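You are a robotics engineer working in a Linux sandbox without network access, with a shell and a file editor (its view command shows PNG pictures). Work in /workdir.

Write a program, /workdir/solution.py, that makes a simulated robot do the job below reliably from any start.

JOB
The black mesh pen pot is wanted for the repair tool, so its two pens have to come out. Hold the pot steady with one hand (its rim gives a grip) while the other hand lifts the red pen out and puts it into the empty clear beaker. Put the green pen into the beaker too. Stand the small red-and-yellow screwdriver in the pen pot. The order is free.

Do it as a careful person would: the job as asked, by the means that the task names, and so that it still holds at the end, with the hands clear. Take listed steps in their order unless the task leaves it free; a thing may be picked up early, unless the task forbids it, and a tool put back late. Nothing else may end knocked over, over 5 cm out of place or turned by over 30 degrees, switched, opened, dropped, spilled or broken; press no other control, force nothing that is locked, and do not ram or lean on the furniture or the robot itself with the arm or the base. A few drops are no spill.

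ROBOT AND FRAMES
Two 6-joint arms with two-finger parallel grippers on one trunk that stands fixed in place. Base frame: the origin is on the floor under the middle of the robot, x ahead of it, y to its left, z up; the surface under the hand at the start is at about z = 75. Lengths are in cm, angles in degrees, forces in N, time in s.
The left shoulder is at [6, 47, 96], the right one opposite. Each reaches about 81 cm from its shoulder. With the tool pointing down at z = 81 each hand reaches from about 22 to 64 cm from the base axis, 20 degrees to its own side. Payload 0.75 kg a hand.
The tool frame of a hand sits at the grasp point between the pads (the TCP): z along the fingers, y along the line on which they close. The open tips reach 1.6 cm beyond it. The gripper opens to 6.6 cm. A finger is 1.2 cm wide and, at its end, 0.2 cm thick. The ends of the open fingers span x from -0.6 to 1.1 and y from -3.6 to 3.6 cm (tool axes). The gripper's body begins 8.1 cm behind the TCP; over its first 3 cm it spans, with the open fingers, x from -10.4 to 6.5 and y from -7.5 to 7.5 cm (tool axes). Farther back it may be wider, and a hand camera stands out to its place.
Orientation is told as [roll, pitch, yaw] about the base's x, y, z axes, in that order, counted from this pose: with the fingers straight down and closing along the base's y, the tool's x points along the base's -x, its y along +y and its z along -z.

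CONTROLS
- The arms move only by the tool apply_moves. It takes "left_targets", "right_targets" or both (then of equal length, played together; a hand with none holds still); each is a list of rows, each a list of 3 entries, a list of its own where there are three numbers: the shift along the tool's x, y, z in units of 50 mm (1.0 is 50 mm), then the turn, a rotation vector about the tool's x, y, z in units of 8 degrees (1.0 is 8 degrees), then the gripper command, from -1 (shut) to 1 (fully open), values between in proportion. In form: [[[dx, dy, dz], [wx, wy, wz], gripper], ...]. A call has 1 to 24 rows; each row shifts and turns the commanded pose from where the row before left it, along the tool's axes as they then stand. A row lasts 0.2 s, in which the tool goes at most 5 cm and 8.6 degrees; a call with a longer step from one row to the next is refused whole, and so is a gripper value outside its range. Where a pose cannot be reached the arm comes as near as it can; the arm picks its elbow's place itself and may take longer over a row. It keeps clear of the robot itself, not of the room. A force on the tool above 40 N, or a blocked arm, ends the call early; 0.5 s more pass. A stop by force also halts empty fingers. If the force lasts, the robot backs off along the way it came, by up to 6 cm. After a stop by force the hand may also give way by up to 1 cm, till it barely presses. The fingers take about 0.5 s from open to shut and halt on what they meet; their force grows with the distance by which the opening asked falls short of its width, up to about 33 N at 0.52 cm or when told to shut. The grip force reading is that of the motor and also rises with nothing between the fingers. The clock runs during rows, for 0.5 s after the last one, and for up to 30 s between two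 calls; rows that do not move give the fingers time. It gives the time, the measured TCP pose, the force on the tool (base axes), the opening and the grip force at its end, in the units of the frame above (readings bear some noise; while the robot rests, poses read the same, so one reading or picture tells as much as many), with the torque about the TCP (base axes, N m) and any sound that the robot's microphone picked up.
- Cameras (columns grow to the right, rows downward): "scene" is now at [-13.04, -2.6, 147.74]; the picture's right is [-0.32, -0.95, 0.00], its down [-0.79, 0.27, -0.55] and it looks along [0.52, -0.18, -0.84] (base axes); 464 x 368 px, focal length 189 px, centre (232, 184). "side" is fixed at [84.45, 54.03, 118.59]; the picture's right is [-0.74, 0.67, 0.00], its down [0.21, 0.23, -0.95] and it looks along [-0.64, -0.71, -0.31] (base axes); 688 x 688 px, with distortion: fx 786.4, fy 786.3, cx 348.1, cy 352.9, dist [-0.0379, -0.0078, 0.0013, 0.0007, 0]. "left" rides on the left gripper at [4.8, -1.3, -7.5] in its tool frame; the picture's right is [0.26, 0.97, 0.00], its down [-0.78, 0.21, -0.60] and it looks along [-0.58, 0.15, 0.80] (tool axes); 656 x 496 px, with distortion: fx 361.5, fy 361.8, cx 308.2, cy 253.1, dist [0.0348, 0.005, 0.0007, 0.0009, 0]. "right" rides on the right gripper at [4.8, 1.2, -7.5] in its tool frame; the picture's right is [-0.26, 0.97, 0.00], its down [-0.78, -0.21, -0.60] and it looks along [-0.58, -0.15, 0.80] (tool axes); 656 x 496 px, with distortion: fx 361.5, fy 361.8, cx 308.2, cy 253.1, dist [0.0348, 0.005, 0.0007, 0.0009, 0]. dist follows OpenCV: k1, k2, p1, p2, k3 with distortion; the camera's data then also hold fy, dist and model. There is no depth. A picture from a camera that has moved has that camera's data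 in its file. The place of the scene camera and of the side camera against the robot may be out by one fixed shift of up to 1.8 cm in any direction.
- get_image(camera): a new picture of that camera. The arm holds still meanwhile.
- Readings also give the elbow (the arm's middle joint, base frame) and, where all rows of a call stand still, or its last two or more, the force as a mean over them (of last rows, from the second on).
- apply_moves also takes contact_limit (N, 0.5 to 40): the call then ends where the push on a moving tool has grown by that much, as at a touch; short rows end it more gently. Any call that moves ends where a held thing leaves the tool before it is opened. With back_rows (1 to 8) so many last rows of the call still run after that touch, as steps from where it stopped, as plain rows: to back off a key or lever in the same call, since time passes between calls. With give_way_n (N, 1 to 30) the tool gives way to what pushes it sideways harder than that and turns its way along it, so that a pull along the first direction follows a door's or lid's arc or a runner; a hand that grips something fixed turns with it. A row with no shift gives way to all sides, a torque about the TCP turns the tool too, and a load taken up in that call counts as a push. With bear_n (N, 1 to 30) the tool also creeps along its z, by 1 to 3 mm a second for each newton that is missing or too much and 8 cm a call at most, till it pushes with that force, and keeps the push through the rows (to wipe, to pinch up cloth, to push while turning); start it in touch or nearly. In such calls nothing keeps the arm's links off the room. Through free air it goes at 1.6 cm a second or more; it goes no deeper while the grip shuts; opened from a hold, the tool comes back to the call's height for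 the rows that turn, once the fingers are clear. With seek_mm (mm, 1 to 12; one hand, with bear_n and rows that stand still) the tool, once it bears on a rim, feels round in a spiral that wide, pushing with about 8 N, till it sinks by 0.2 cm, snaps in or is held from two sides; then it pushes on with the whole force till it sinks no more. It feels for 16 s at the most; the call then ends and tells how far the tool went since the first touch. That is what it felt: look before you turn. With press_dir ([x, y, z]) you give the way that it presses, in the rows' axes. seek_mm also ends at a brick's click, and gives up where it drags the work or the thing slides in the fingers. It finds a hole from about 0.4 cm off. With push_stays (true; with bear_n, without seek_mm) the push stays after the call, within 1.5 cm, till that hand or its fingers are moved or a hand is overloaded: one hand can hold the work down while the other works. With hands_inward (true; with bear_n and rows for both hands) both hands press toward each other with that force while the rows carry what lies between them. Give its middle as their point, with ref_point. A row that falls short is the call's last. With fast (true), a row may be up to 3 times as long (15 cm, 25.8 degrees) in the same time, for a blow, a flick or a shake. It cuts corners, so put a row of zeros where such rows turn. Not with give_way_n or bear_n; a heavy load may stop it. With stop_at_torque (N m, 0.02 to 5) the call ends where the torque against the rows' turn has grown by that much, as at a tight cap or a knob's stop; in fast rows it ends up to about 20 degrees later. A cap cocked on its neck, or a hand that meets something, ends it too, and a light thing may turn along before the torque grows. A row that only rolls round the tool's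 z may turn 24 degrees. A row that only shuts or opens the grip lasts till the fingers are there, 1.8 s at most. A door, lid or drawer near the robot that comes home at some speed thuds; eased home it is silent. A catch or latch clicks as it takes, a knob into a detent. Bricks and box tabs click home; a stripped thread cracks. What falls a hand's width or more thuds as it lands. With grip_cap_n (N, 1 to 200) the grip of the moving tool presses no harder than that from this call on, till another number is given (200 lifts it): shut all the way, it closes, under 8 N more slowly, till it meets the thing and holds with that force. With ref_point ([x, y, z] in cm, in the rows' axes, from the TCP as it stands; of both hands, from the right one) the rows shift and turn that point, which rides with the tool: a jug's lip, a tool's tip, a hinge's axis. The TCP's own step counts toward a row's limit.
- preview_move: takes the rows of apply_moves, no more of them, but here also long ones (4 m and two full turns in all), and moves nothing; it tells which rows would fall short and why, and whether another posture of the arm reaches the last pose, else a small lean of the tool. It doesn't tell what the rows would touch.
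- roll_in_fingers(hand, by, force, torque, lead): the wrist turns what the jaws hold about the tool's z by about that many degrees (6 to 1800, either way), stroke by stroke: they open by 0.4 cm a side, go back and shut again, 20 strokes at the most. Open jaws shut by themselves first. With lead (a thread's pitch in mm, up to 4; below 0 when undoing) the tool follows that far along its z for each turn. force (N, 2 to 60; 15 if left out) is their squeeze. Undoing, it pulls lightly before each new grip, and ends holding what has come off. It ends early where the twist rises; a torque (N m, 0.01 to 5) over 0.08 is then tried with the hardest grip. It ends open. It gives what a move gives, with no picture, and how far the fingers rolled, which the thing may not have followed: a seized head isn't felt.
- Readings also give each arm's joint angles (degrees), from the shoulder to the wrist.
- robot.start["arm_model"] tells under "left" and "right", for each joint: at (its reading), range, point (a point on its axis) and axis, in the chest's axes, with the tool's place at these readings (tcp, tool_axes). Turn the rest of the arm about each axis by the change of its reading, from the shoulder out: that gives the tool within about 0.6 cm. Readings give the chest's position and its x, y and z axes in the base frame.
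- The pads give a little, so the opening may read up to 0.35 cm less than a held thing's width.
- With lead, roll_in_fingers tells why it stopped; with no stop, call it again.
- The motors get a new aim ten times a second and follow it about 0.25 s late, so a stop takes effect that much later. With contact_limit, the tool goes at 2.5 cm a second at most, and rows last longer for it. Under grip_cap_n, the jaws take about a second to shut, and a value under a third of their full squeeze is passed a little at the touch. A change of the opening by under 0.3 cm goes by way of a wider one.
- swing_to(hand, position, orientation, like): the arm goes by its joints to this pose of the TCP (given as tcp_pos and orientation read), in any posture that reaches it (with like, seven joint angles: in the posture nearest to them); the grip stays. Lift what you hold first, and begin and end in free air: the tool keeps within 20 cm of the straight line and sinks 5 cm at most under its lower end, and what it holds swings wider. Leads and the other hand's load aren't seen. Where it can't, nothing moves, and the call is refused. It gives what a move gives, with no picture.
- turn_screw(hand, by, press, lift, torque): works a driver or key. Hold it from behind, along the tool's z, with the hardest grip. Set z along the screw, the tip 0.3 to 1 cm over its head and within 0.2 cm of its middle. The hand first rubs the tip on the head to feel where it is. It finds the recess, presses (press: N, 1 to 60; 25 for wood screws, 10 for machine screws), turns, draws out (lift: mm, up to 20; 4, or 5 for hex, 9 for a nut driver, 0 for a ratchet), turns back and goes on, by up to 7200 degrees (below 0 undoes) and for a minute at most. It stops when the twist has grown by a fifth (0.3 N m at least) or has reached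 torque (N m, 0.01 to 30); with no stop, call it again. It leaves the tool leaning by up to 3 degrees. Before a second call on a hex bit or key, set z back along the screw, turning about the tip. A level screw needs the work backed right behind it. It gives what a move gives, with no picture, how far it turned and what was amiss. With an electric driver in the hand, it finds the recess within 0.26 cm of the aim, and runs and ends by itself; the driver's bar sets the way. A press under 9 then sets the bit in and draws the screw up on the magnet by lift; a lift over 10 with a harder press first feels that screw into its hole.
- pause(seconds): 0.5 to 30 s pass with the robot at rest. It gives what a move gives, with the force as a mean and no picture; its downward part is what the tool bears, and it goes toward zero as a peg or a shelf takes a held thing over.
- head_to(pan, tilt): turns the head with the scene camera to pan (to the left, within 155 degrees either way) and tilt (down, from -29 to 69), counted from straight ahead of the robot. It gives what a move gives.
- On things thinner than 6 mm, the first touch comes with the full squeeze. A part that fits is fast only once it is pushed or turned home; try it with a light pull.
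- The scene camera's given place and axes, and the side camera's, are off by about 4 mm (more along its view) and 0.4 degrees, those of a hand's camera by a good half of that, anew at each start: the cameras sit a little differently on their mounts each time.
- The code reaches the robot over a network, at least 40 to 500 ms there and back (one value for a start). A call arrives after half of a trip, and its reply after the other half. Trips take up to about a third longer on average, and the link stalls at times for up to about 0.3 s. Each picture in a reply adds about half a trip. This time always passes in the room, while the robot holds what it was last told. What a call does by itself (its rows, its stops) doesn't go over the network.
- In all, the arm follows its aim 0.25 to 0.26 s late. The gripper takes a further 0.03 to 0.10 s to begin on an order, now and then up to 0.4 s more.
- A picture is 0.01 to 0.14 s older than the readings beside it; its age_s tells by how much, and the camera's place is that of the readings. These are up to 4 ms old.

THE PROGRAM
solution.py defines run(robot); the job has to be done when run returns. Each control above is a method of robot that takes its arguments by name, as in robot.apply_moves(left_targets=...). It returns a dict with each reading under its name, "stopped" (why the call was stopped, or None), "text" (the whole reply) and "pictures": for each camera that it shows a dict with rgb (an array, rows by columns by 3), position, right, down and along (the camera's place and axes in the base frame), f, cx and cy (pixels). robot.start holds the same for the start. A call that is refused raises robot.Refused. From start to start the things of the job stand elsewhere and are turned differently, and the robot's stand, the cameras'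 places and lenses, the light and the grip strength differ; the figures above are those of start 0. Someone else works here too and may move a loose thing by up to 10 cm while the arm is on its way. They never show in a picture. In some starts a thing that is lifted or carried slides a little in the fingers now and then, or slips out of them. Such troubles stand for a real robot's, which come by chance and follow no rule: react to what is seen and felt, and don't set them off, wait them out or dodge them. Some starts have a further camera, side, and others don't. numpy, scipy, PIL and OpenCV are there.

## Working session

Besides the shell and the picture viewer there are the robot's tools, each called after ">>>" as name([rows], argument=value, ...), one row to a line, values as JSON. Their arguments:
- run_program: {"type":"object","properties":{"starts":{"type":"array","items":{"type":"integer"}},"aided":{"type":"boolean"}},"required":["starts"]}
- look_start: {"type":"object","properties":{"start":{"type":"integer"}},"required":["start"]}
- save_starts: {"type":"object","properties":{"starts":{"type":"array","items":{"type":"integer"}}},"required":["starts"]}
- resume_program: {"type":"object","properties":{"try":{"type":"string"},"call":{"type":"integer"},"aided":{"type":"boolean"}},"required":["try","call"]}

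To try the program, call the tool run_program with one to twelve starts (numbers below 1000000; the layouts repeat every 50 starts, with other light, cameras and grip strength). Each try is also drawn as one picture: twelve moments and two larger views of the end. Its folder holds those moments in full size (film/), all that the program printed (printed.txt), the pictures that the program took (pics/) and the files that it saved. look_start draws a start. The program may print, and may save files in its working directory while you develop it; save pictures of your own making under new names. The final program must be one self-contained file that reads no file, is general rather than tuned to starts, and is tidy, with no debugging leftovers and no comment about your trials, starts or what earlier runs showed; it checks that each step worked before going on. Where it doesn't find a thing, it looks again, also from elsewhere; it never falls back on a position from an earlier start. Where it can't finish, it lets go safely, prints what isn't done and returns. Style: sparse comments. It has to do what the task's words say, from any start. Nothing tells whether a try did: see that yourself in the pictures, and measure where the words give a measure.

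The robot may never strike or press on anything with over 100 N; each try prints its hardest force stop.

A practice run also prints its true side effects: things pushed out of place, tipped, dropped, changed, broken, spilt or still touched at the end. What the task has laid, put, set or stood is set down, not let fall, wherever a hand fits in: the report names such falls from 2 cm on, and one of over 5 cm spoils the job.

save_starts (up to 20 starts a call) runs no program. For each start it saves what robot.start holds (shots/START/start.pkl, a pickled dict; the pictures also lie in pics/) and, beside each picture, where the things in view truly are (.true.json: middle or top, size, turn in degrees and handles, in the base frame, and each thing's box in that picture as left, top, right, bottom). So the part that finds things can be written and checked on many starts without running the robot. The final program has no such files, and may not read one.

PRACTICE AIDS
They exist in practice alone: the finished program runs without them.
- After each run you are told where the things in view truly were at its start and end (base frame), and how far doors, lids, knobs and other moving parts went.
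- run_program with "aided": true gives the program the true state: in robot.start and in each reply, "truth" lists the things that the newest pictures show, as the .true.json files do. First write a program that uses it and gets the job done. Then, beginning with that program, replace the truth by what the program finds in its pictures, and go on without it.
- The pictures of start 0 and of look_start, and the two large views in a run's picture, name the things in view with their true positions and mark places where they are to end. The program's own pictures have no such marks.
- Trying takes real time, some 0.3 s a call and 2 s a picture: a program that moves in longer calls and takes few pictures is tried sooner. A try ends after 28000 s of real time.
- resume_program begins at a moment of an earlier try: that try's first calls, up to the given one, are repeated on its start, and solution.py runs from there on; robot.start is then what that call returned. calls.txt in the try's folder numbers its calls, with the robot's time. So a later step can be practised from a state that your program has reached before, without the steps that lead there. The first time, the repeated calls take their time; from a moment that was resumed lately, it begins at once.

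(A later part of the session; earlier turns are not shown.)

View /workdir/dev/m1.png

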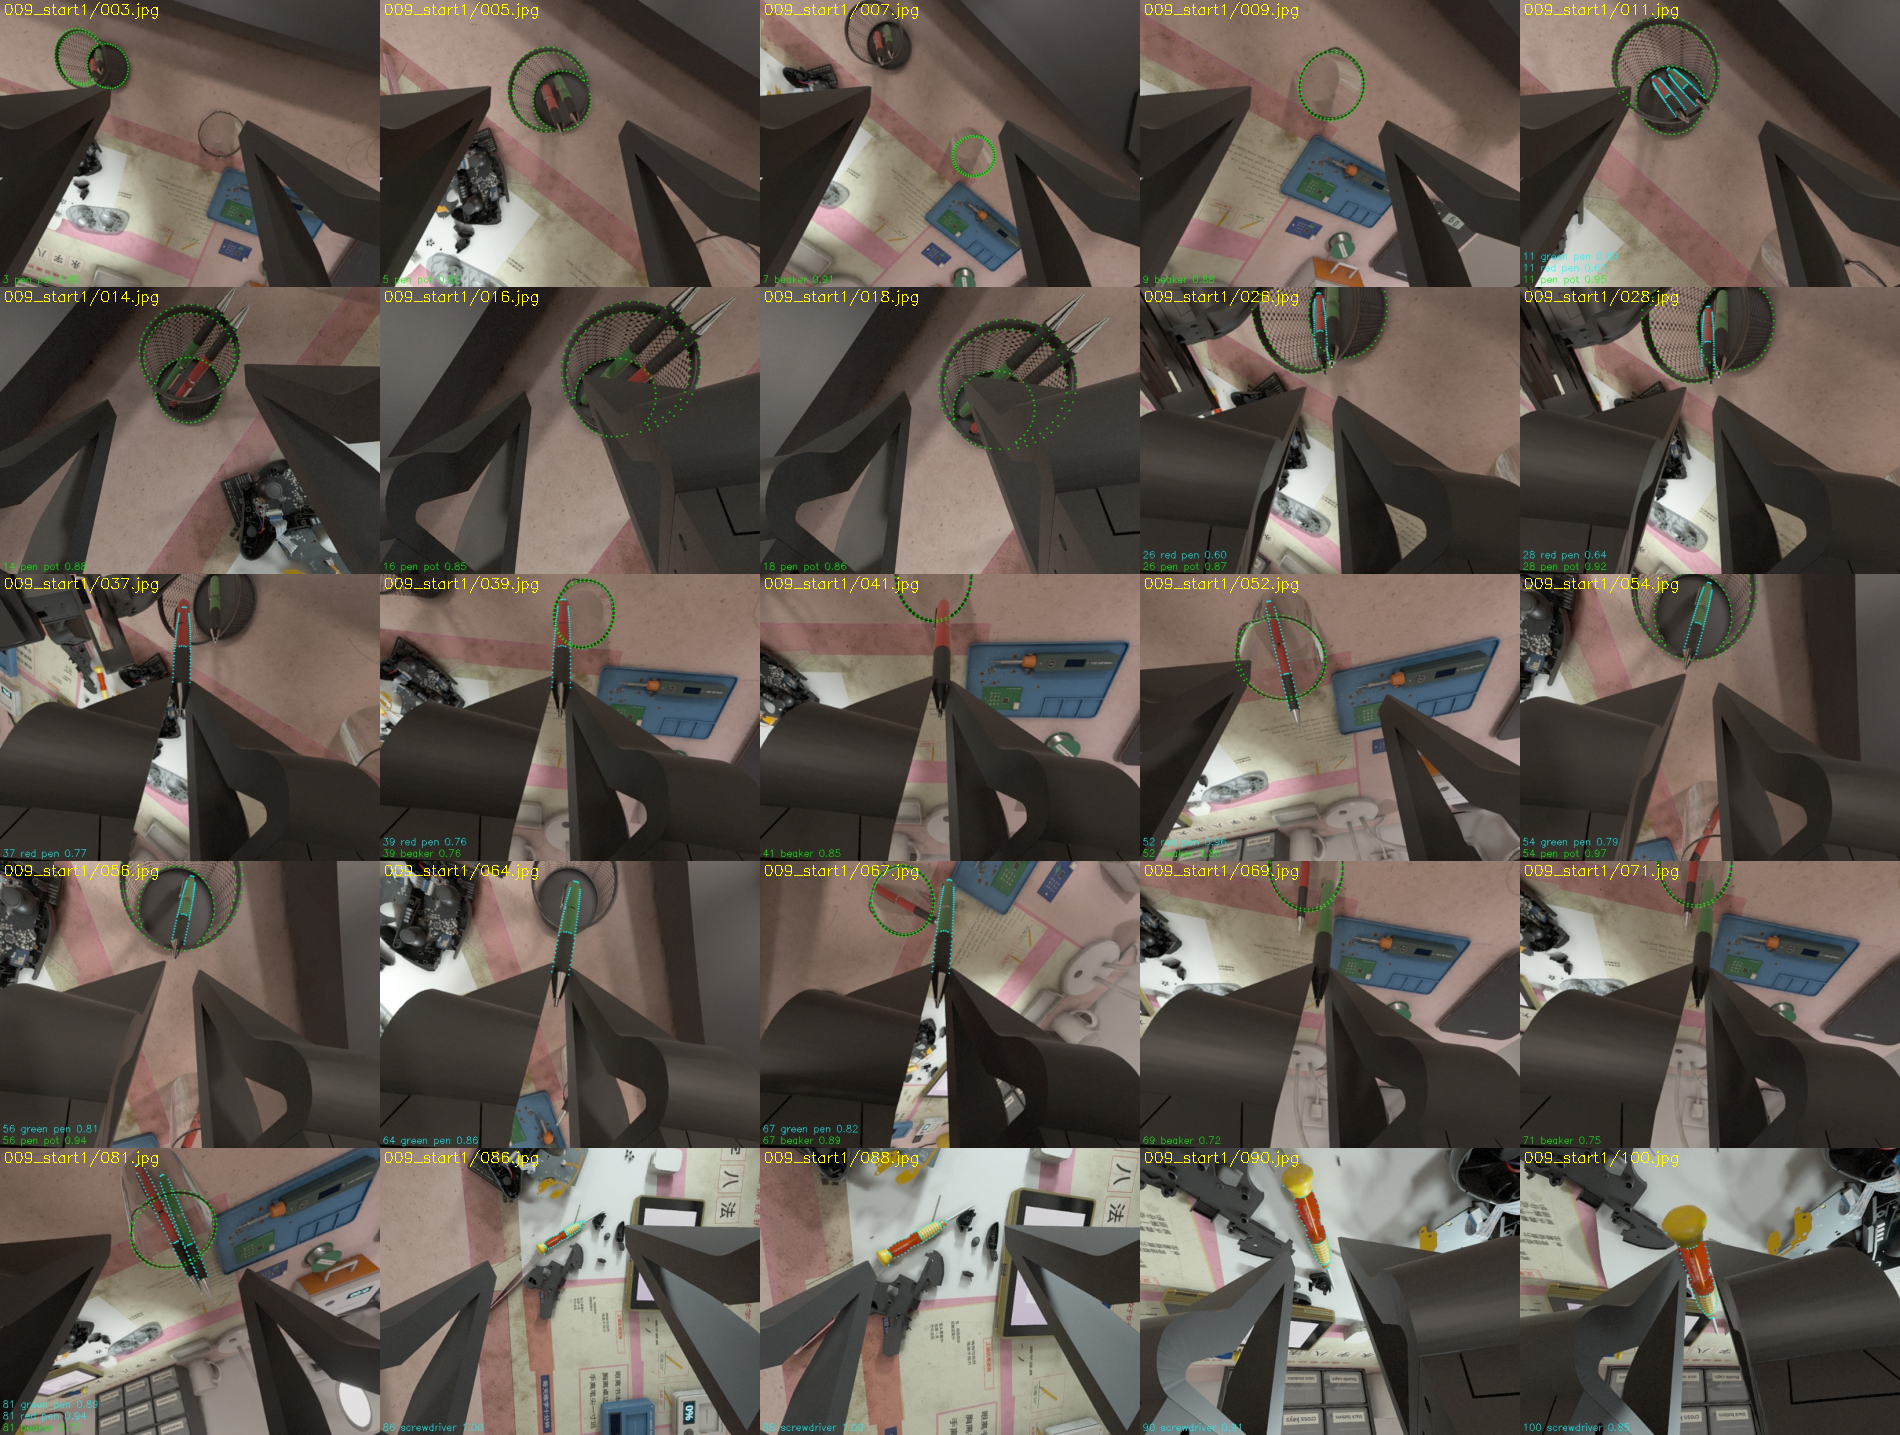

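View /workdir/runs/009_start1/film.png

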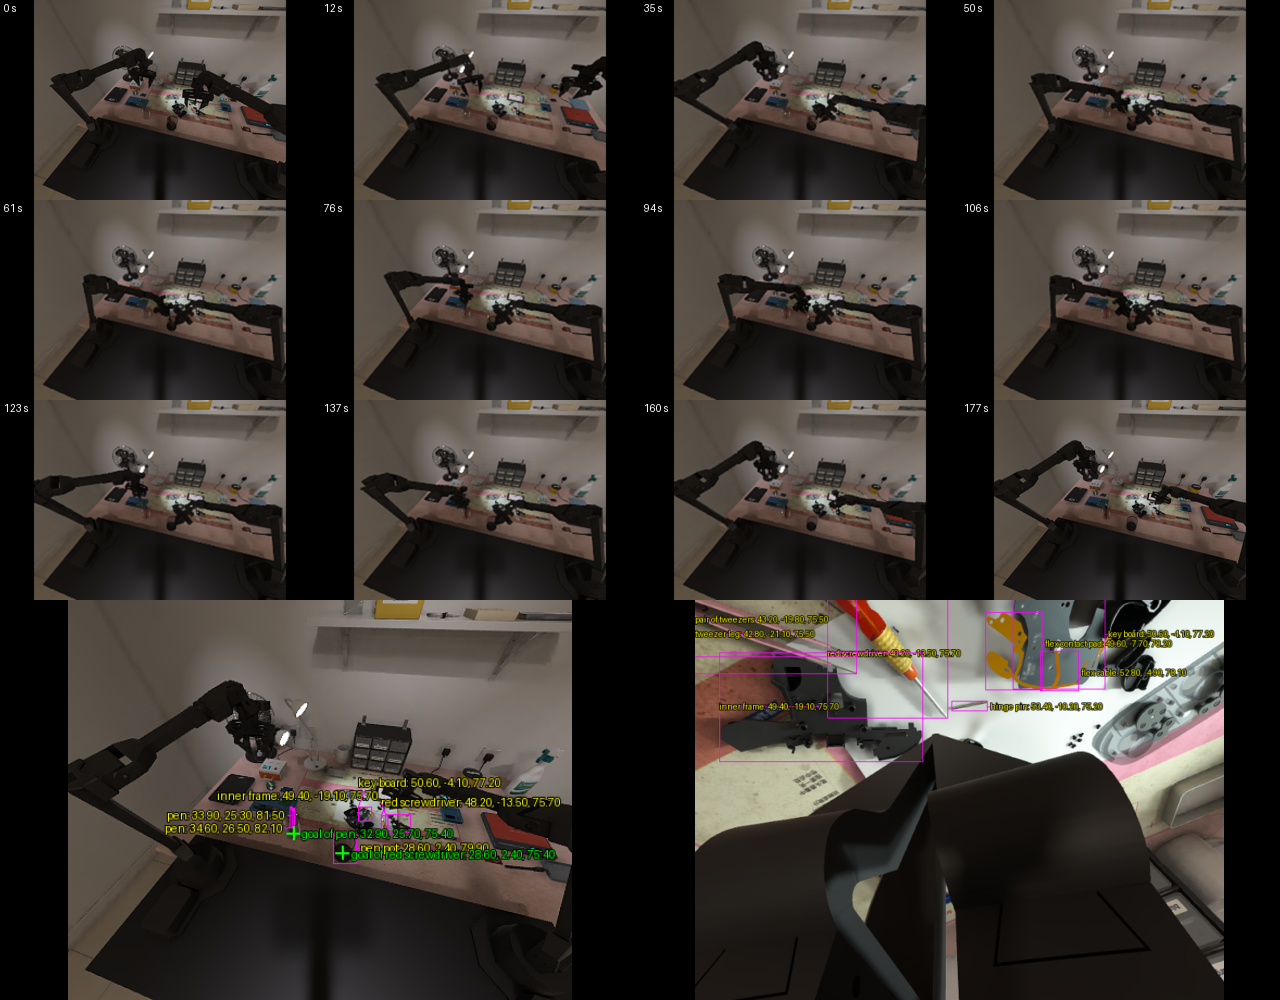

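```bash
cd /workdir; ls; wc -l src/*.py; cat solution.py; cat src/a_base.py src/b_arm.py
```

```text
dev
pics
runs
shots
solution.py
src
start0
   94 src/a_base.py
  153 src/b_arm.py
  163 src/d_view.py
   72 src/e_vessel.py
  138 src/f_rod.py
  230 src/g_plan.py
  130 src/h_look.py
  137 src/i_job.py
 1117 total
import sys,glob; sys.path.insert(0,'/workdir/dev')
import wrap
def run(robot):
    wrap.go(robot,sorted(glob.glob('/workdir/src/*.py')))
"""Move two pens from the mesh pot to the beaker, then stand the screwdriver in the pot.

Lengths are in cm and angles in radians. The arms' readings are only roughly true, so every
grasp and every placing is aimed by fitting a model of the thing to the hand camera's picture.
"""
import cv2
import numpy as np
from numpy.linalg import norm
from scipy.linalg import block_diag
from scipy.spatial.transform import Rotation

DEG = np.pi / 180
UP = np.array([0.0, 0.0, 1.0])
TABLE = 75.0
STAND_FRONT, STAND_TOP = 17.0, 83.5
CLUTTER_FRONT, CLUTTER_TOP = 38.0, 78.7
FULL_GAP = 6.6
RNG = np.random.default_rng(0)


class Trouble(Exception):
    """A step did not work out."""


class NoRoom(Trouble):
    """No free pose or way was found."""


def unit(v):
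    v = np.asarray(v, float)
    return v / np.maximum(norm(v, axis=-1, keepdims=True), 1e-9)


def dot(a, b):
    return np.sum(a * b, axis=-1)


def turned(R, v):
    return np.einsum("...ij,...j->...i", R, v)


def inverse(R):
    return np.swapaxes(R, -1, -2)


def rotation(vector):
    vector = np.asarray(vector, float)
    return Rotation.from_rotvec(vector.reshape(-1, 3)).as_matrix().reshape(vector.shape + (3,))


def rotvec(R):
    return Rotation.from_matrix(R).as_rotvec()


def about(axis, angle):
    return rotation(np.multiply.outer(angle, np.eye(3)[axis]))


def frame(z, x):
    z = unit(z)
    y = unit(np.cross(z, x))
    return np.stack(np.broadcast_arrays(np.cross(y, z), y, z), -1)


def heading(azimuth, lean=np.pi / 2):
    """The unit vector that leans from the vertical toward an azimuth."""
    parts = np.cos(azimuth) * np.sin(lean), np.sin(azimuth) * np.sin(lean), np.cos(lean)
    return np.stack(np.broadcast_arrays(*parts), -1)


def angle_between(a, b):
    return np.arccos(np.clip(dot(unit(a), unit(b)), -1, 1))


def outside(a, b):
    """Signed distance from the corner region a < 0, b < 0."""
    return np.hypot(np.maximum(a, 0), np.maximum(b, 0)) + np.minimum(np.maximum(a, b), 0)


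def shortfall(value, wanted):
    return np.maximum(wanted - value, 0)


def distances(a, b):
    square = dot(a, a)[..., :, None] + dot(b, b)[..., None, :] - 2 * a @ inverse(b)
    return np.sqrt(np.maximum(square, 0))


def azimuths(n):
    return RNG.uniform(0, 2 * np.pi, n)


def disc(n, radius):
    return heading(azimuths(n)) * radius * np.sqrt(RNG.uniform(size=(n, 1)))
# ---------------------------------------------------------------- arms

# Spheres (x, y, z, radius) in the tool frame: camera housing, hand camera, wrist and rail.
HAND_BODY = np.array(
    [[x, y, z, 1.9] for x, z in ((-9.2, -11.2), (-7.2, -12.2)) for y in (-1, 1)]
    + [[-4.7, 0, -12.8, 1.7], [5.3, -1.3, -8.1, 1.1], [5.3, 1.3, -8.1, 1.1]]
    + [[-0.4, 0, -12, 3.2], [0, 0, -16, 3.2], [0, 0, -20, 3.6]]
    + [[0, y, -9.2, 2.0] for y in np.linspace(-6.1, 6.1, 6)]
    + [[x, y, -10.2, 1.3] for x in (-2, 2) for y in (-3, 3)])
FINGER = np.array([
    [0.3, 0.2, 1.1, 0.65], [0.2, 0.4, 0.1, 0.85], [0.1, 0.8, -1.2, 1.15], [-0.9, 1.3, -2.8, 1.1],
    [0.8, 1.3, -2.8, 1.1], [-1.4, 1.7, -4.8, 1.5], [1.4, 1.7, -4.8, 1.5], [0, 1.7, -6.8, 2.1]])
FOREARM, HOUSING, FINGERS_AND_LOAD = slice(0, 7), slice(11, 15), slice(11 + len(HAND_BODY), None)
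TIP = np.array([0.3, 0.0, 1.67])
# How far friction lets each joint trail its command.
PLAY = np.array([0.03, 0.87, 0.41, 0.35, 0.24, 0.05]) * DEG
EFFORT = np.array([1, 1, 1, 0.6, 0.5, 0.35])


def finger_room(p, R, gap, spheres):
    """Clearance between the two wedge-shaped fingers and some spheres."""
    x, y, z = np.moveaxis((spheres[:, :3] - p[..., None, :]) @ R - TIP, -1, 0)
    y = abs(y) - gap / 2
    across = 0.96 * np.maximum(x - 0.5 + 0.21 * z, -x - 0.5 + 0.35 * z)
    through = np.maximum(-0.097 * z - y, 0.93 * (y - 0.27 + 0.4 * z))
    return (outside(outside(across, through), z) - spheres[:, 3]).min(-1)


class Arm:
    """Kinematics, shape and motion of one arm."""

    def __init__(self, robot, name):
        self.robot, self.name = robot, name
        model = robot.start["arm_model"][name]
        points = np.array(model["point"])
        self.shoulder = points[1] + robot.start["chest position"]
        sign = np.sign(model["axis"][0][2])
        self.signs = np.array([sign, 1, 1, sign, 1, sign])
        self.limits = np.delete(model["range"], 2, 0) * DEG
        self.limits[4, 0] = 10 * DEG
        self.upper, self.fore = norm(points[3] - points[1]), norm(points[5] - points[3])
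        self.length = norm(model["tcp"] - points[5])
        self.crook = np.arctan2(*np.array([[1, 0, 0], [0, 0, 1]]) @ about(
            2, -sign * model["at"][0] * DEG) @ (points[3] - points[1])) - model["at"][1] * DEG
        self.read(robot.start)
        self.command = self.p, self.R
        self.slack = np.zeros(6)
        self.tilt = np.zeros(3)
        self.opening = FULL_GAP
        self.load = self.way_out = None

    def read(self, reply):
        self.p = np.array(reply[self.name + "_tcp_pos"], float)
        self.R = Rotation.from_euler(
            "xyz", reply[self.name + "_orientation"], degrees=True).as_matrix() * [-1, 1, -1]
        self.gap = reply[self.name + "_finger_gap"]
        self.q = self.solve(self.p, self.R)

    def forward(self, q):
        """TCP, tool axes, elbow and wrist at joint angles q."""
        q = np.moveaxis(q, -1, 0)
        elbow = self.shoulder + self.upper * heading(q[0], q[1] + self.crook)
        wrist = elbow + self.fore * heading(q[0], q[1] + q[2])
        R = about(2, q[0]) @ about(1, q[1] + q[2]) @ about(2, q[3])
        R = R @ about(1, q[4]) @ about(2, q[5])
        return wrist + self.length * R[..., 2], R, elbow, wrist

    def solve(self, p, R):
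        w = p - self.length * R[..., 2] - self.shoulder
        cosine = (dot(w, w) - self.upper ** 2 - self.fore ** 2) / (2 * self.upper * self.fore)
        bend = np.arccos(np.clip(cosine, -1, 1))
        waist = np.arctan2(w[..., 1], w[..., 0])
        lift = np.arctan2(norm(w[..., :2], axis=-1), w[..., 2]) - np.arctan2(
            self.fore * np.sin(bend), self.upper + self.fore * np.cos(bend))
        M = inverse(about(2, waist) @ about(1, lift + bend)) @ R
        return np.stack([waist, lift - self.crook, bend + self.crook,
                         np.arctan2(M[..., 1, 2], M[..., 0, 2]),
                         np.arccos(np.clip(M[..., 2, 2], -1, 1)),
                         np.arctan2(M[..., 2, 1], -M[..., 2, 0])], -1)

    def leeway(self, q):
        """How far the posture is from a joint's end, a straight wrist or full stretch."""
        ends = np.minimum(q - self.limits[:, 0], self.limits[:, 1] - q).min(-1) - 6 * DEG
        return np.minimum(ends, q[..., 2] - self.crook - 18 * DEG)

    def spheres(self, q, gap=None):
        """Centres and radii: links, body of the hand, fingers, load."""
        p, R, elbow, wrist = self.forward(q)
        finger = FINGER + [0, (self.gap if gap is None else gap) / 2, 0, 0]
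        load = [self.load.spheres()] if self.load else []
        local = np.vstack([HAND_BODY, finger, finger * [1, -1, 1, 1]] + load)
        hand = p[..., None, :] + local[:, :3] @ inverse(R)
        t = np.linspace(0.15, 1, 7)[:, None]
        fore = wrist[..., None, :] * (1 - t) + elbow[..., None, :] * t
        upper = elbow[..., None, :] * (1 - t[::2]) + self.shoulder * t[::2]
        return np.concatenate([fore, upper, hand], -2), np.r_[[3.8] * 7, [5] * 4, local[:, 3]]

    def send(self, poses, opening=None, rest=2, **options):
        """Lead the commanded pose through the poses."""
        self.opening = self.opening if opening is None else opening
        grip = float(np.clip(2 * self.opening / FULL_GAP - 1, -1, 1))
        rows, (p0, R0) = [], self.command
        for p, R in poses + [poses[-1] if poses else self.command] * rest:
            turn = rotvec(R0.T @ R) / (8 * DEG)
            rows.append([(R0.T @ (p - p0) / 5).tolist(), turn.tolist(), grip])
            p0, R0 = p, R
        for first in range(0, len(rows), 24):
            targets = {self.name + "_targets": rows[first:first + 24]}
            reply = self.robot.apply_moves(**targets, **options)
            self.read(reply)
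            if reply["stopped"] or "out of reach" in reply["text"]:
                self.command, self.slack = (self.p, self.R), np.zeros(6)
                raise Trouble(f"the {self.name} arm stopped: {reply['stopped'] or 'out of reach'}")
        self.command = p0, R0

    def lead(self, postures, opening=None):
        """Go through postures, aiming past each by the joints' play."""
        bias = self.solve(*self.command) - self.q - self.slack
        aims, last = [], self.q
        for q in postures:
            moving = abs(q - last) > 0.06 * DEG
            self.slack = np.where(moving, np.sign(q - last) * PLAY, self.slack)
            last = np.where(moving, q, last)
            aims.append(last + bias + self.slack)
        self.send(list(zip(*self.forward(np.array(aims))[:2])), opening)

    def follow(self, corners, opening=None):
        """Go straight in joint space from one posture to the next."""
        postures, q = [], self.q
        for goal in corners:
            p, R = self.forward(np.linspace(q, goal, 21))[:2]
            shift = norm(np.diff(p, axis=0), axis=1).max() / (2.0 if self.load else 3.0)
            turn = max(norm(rotvec(inverse(R[:-1]) @ R[1:]), axis=1).max(), max(abs(goal - q)) / 20)
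            count = int(20 * max(shift, turn / (5.5 * DEG))) + 1
            postures += list(np.linspace(q, goal, count + 1)[1:])
            q = goal
        self.lead(postures, opening)

    def glide(self, p, R, step=1.0, opening=None):
        """Go along a straight line."""
        turn = rotvec(R @ self.R.T)
        count = int(max(norm(p - self.p) / step, norm(turn) / (4 * DEG))) + 1
        t = np.arange(1, count + 1)[:, None] / count
        self.lead(self.solve(self.p + t * (p - self.p), rotation(t * turn) @ self.R), opening)

    def settle(self, p, R, step=1.0, tries=3):
        for _ in range(tries):
            self.glide(p, R, step)
            if norm(p - self.p) < 0.1:
                break

    def grip(self, opening, force=200):
        self.send([], opening, rest=6, grip_cap_n=force)
```

```bash
cd /workdir; cat src/d_view.py src/e_vessel.py
```

```text
# ---------------------------------------------------------------- pictures

HIDDEN, DARK, RED, GREEN, WARM = range(-1, 4)
TINT = {RED: 0.45, GREEN: 0.22}
WIRE, FLOOR = 0.17, 0.35

# Edges of one finger in the tool frame, y counted from its pad at the tip.
FINGER_EDGES = np.array([
    [[-0.25, 0.016, 1.53], [-1.839, 0.452, -3.0]],
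    [[-0.05, 0.002, 1.674], [0.6, 0.002, 1.674]],
    [[0.857, 0.425, 1.3], [1.554, 1.756, -2.0]]])
FINGER_BLADE = np.array(
    [[x, y, 1.67] for x in (-0.2, 0.8) for y in (0, 0.28)]
    + [[x, y, -4.3] for x in (-2.3, 2.05) for y in (0.58, 2.7)]
    + [[x, y, -7.0] for x in (-2.8, 2.0) for y in (0.65, 2.8)])
FINGER_KNUCKLE = np.array([[1.9 + 1.05 * np.cos(a), y, -5.3 + 1.05 * np.sin(a)]
                           for a in np.arange(12) * 30 * DEG for y in (0.6, 2.8)])


class View:
    """A picture of a hand camera, placed by the arm's readings."""

    def __init__(self, picture, arm, other=None):
        self.picture, self.q, self.R = picture, arm.q, arm.R
        self.axes = np.array([picture["right"], picture["down"], picture["along"]])
        self.p = picture["position"] - arm.R @ arm.lens
        self.eye = self.p + arm.R @ arm.eye
        rgb = picture["rgb"].astype(np.float32)
        rgb *= 130 / max(np.percentile(rgb, 85), 30)
        self.rgb, self.cache = rgb, {}
        r, g, b = np.moveaxis(np.log(cv2.GaussianBlur(rgb, (0, 0), 0.8) + 12), -1, 0)
        self.maps = np.stack([-np.sqrt(rgb.max(-1)) / 4, r - g, g - (r + b) / 2, r - b])
        hidden = np.zeros(rgb.shape[:2], np.uint8)
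        for part in (FINGER_BLADE, FINGER_KNUCKLE):
            for side in (1, -1):
                corners = self.p + ((part + [0, arm.gap / 2, 0]) * [1, side, 1]) @ self.R.T
                cv2.fillConvexPoly(hidden, cv2.convexHull(self.pixels(corners).astype(np.int32)), 1)
        for centre, radius in zip(*other.spheres(other.q)) if other else ():
            depth = (centre - self.eye) @ self.axes[2]
            if depth > 0.5 * norm(centre - self.eye):
                size = int(picture["f"] * (radius + 0.3) / depth)
                cv2.circle(hidden, self.pixels(centre).astype(int).tolist(), size, 1, -1)
        self.free = 1 - cv2.dilate(hidden, np.ones((9, 9), np.uint8)).astype(np.float32)

    def pixels(self, points, tilt=None):
        """Where points appear when the hand truly is turned by `tilt` from its reading."""
        if tilt is not None:
            points = self.p + (points - self.p) @ rotation(tilt)
        x, y, z = np.moveaxis((points - self.eye) @ self.axes.T, -1, 0)
        z = np.maximum(z, 0.3 * np.hypot(x, y) + 1e-6)
        x, y, pic = x / z, y / z, self.picture
        k1, k2, p1, p2 = pic.get("dist", np.zeros(5))[:4]
        r = np.minimum(x * x + y * y, 1.5)
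        gain = 1 + k1 * r + k2 * r * r + 2 * (p1 * y + p2 * x)
        return np.stack([pic["cx"] - 0.5 + pic["f"] * (x * gain + p2 * r),
                         pic["cy"] - 0.5 + pic.get("fy", pic["f"]) * (y * gain + p1 * r)], -1)

    def spots(self, uv, level):
        """Where the pixels' rays meet a level plane."""
        xy = (uv + 0.5 - [self.picture["cx"], self.picture["cy"]]) / self.picture["f"]
        xy /= 1 + self.picture.get("dist", [0])[0] * dot(xy, xy)[:, None]
        rays = xy @ self.axes[:2] + self.axes[2]
        return self.eye + rays * (level - self.eye[2]) / np.minimum(rays[:, 2:], -1e-3)

    def true_eye(self, tilt):
        return self.p + rotation(tilt) @ (self.eye - self.p)

    def scale(self, point):
        return self.picture["f"] / norm(point - self.eye)

    def slopes(self, blur, wires=0):
        """Gradients of the maps; dark lines thinner than `wires` pixels are wiped out first."""
        key = round(blur * 2) / 2, int(wires / 2) * 2 + 1
        if key not in self.cache:
            brush = cv2.getStructuringElement(cv2.MORPH_ELLIPSE, (key[1], key[1]))
            maps = [cv2.morphologyEx(self.maps[DARK], cv2.MORPH_OPEN, brush), *self.maps[1:]]
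            self.cache[key] = [np.dstack(np.gradient(cv2.GaussianBlur(m, (0, 0), key[0]))[::-1])
                               * np.float32(np.hypot(key[0], 1)) for m in maps]
        return self.cache[key]


def sample(image, uv):
    flat = uv.reshape(-1, 2).astype(np.float32)
    sheet = np.resize(flat, (len(flat) // 512 + 1, 512, 2))
    values = cv2.remap(image, sheet, None, cv2.INTER_LINEAR)
    return values.reshape(-1, *image.shape[2:])[:len(flat)].reshape(uv.shape[:-1] + image.shape[2:])


def drawn(view, points, inward, tilt=None):
    uv = view.pixels(points, tilt)
    return uv, unit(view.pixels(points + 0.02 * inward, tilt) - uv)


def fit_outline(outline, slopes, free, x, prior, cov, reaches, noise=3.0):
    """Pull an outline onto the picture's edges.

    outline(x) gives pixels, their inward normals and the map that rises inward at each.
    Returns the parameters, their covariance, and the numbers of matched and visible points.
    """
    stiffness, x = np.linalg.inv(cov), np.array(x, float)
    for reach in reaches:
        uv, normal, channel = outline(x)
        offsets = np.arange(-reach - 0.5, reach + 0.6, 0.25)
        probes = uv[:, None] + offsets[:, None] * normal[:, None]
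        rise = np.zeros(probes.shape[:2])
        for c in set(channel) - {HIDDEN}:
            pick = channel == c
            slope = sample(slopes[c], probes[pick])
            across = dot(slope, normal[pick, None, ::-1] * [1, -1])
            rise[pick] = dot(slope, normal[pick, None]) - 0.7 * abs(across)
        best = np.argmax(rise * np.exp(-0.5 * (offsets / reach) ** 2), axis=1)
        strength = np.clip(rise[np.arange(len(uv)), best] / 0.04 - 0.25, 0, 1)
        edge = uv + offsets[best, None] * normal
        visible = (np.minimum(sample(free, edge), sample(free, uv)) > 0.99) & (channel != HIDDEN)
        J = np.stack([dot(outline(x + 1e-4 * e)[0] - uv, normal) / 1e-4 for e in np.eye(len(x))], 1)
        miss = offsets[best]
        for _ in range(3):
            weight = visible * strength / (1 + (2.5 * miss / reach) ** 2) / noise ** 2
            H = J.T @ (J * weight[:, None]) + stiffness
            step = np.linalg.solve(H, J.T @ (weight * offsets[best]) + stiffness @ (prior - x))
            miss = offsets[best] - J @ step
        x += step
    matched = visible * strength * (abs(miss) < 0.6 * reaches[-1])
    return x, np.linalg.inv(H), matched.sum(), visible.sum()


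def best_shift(field, uv, normal, reach):
    """The best shift of an outline over a gradient field padded by `reach`, and its score."""
    size = 2 * reach + 1
    score = np.zeros((size, size), np.float32)
    for (u, v), (a, b) in zip(np.round(uv).astype(int).tolist(), normal.tolist()):
        if 0 <= u <= field.shape[2] - size and 0 <= v <= field.shape[1] - size:
            score += a * field[0, v:v + size, u:u + size] + b * field[1, v:v + size, u:u + size]
    _, top, _, place = cv2.minMaxLoc(score)
    return np.array(place) - reach, top


def calibrate(arm, picture):
    """Find where the camera sits on the hand from the outline of the open fingers."""
    arm.eye = arm.lens = arm.R.T @ (picture["position"] - arm.p)
    view = View(picture, arm)
    arm.sight = view.axes @ arm.R
    points, inward = [], []
    for side in (1, -1):
        for (a, b), count in zip(FINGER_EDGES, (24, 8, 20)):
            points.append((np.linspace(a, b, count) + [0, arm.gap / 2, 0]) * [1, side, 1])
            normal = unit(np.cross((b - a) * [1, side, 1], points[-1] - arm.eye))
            core = [0.2, side * (arm.gap / 2 + 0.7), 0] - points[-1]
            inward.append(normal * np.sign(dot(normal, core))[:, None])
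    points, inward = np.vstack(points), np.vstack(inward) @ arm.R.T

    def outline(shift):
        uv, normal = drawn(view, arm.p + (points - shift[..., None, :]) @ arm.R.T, inward)
        return uv, normal, np.full(len(points), DARK)

    shifts = RNG.normal(0, 0.28, (4000, 3))
    uv, normal, _ = outline(shifts)
    rise = dot(sample(view.slopes(3)[DARK], uv), normal)
    start = shifts[np.argmax(np.minimum(rise, 0.25).sum(1))]
    shift, _, matched, _ = fit_outline(outline, view.slopes(1), np.ones_like(view.free), start,
                                       np.zeros(3), np.eye(3) * 0.25 ** 2, (8, 4, 2.5, 2.5), 2.0)
    arm.eye = arm.lens + shift
    return matched / len(points) > 0.55
class Vessel:
    """A round vessel: its dark rings are (radius, height, half width, half height)."""

    def __init__(self, name, rim, base, bore, wires):
        self.name, self.rim, self.base, self.bore, self.wires = name, rim, base, bore, wires
        self.radius, self.height = rim[0] + rim[2], rim[1] + rim[3]
        self.foot = self.cov = None

    def spheres(self):
        radius = (self.radius - self.bore) / 2
        ring = (self.bore + radius) * heading(np.arange(60) * 6 * DEG)
        return np.c_[self.foot + ring + (self.height - radius) * UP, np.full(60, radius)]

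    def outline(self, view, x):
        """Edge pixels for the foot's place x[:3] and the hand's tilt x[3:]."""
        foot, eye = x[:3], view.true_eye(x[3:]) - x[:3]
        radial = heading(np.arange(48) * 7.5 * DEG)
        rings = [(self.rim, 1), (self.rim, -1)] + [(self.base, 1)] * bool(self.base)
        points, inward, hidden = [], [], []
        for ring, side in rings:
            centre = ring[0] * radial + ring[1] * UP
            normal = side * unit(np.cross(centre - eye, np.cross(UP, radial)))
            thickness = norm([ring[2] * dot(normal, radial), ring[3] * normal[:, 2]], 1.3, axis=0)
            points.append(centre + normal * thickness[:, None])
            inward.append(-normal)
            hidden.append(np.zeros(len(radial), bool))
            if self.base:
                radius, height, a, b = self.base if ring is self.rim else self.rim
                ray = (points[-1] - eye) / np.minimum(points[-1] - eye, -0.1)[:, 2:]
                beyond = norm((eye + ray * (height - eye[2]))[:, :2], axis=1) - radius
                band = a + b * norm(ray[:, :2], axis=1)
                hidden[-1] = (beyond if ring is self.rim else abs(beyond)) < band
        uv, normal = drawn(view, foot + np.vstack(points), np.vstack(inward), x[3:])
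        return uv, normal, np.where(np.concatenate(hidden), HIDDEN, DARK)

    def fit(self, view, prior, cov, guesses=None):
        """The best fit in a picture: parameters, covariance and how much of it was seen."""
        def outline(x):
            return self.outline(view, x)

        def mouth(x):
            return view.pixels(x[:3] + self.height * UP, x[3:])

        if guesses is None:
            guesses = np.vstack([prior, RNG.multivariate_normal(prior, cov, 40)])
        scale = view.scale(np.median(guesses, axis=0)[:3] + self.height * UP)
        reach, grain = int(np.clip(2.5 * scale, 20, 36)), np.clip(scale / 18, 0.6, 1.5)
        slope = view.slopes(1.5 * grain, self.wires * scale)[DARK]
        field = np.moveaxis(slope, -1, 0) * view.free / (norm(slope, axis=-1) + 0.03)
        field = np.pad(field, [(0, 0), (reach, reach), (reach, reach)])
        stiffness, starts = np.linalg.inv(cov), []
        for x in guesses:
            uv, normal, channel = outline(x)
            shift, score = best_shift(field, uv[channel == DARK], normal[channel == DARK], reach)
            J = np.stack([(mouth(x + 1e-4 * e) - mouth(x)) / 1e-4 for e in np.eye(6)], 1)
            x = x + cov @ J.T @ np.linalg.solve(J @ cov @ J.T + 0.01 * np.eye(2), shift)
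            starts.append((score - 0.3 * (x - prior) @ stiffness @ (x - prior), x))
        starts = [x for _, x in sorted(starts, key=lambda start: -start[0])[:10]]
        slopes = view.slopes(1, self.wires * scale)
        fits = [fit_outline(outline, slopes, view.free, x, prior, cov,
                            grain * np.array([7, 5, 3.5, 2.5, 2.5])) for x in starts + [prior]]
        x, cov, matched, visible = max(
            fits, key=lambda f: f[2] - 0.5 * (f[0] - prior) @ stiffness @ (f[0] - prior))
        return x, cov, matched / max(visible, 50)


def pen_pot():
    return Vessel("pen pot", (3.85, 9.45, 0.14, 0.35), (3.88, 0.53, 0.12, 0.53), 3.63, WIRE)


def beaker():
    return Vessel("beaker", (3.45, 9.35, 0.09, 0.14), None, 3.15, 0)
```

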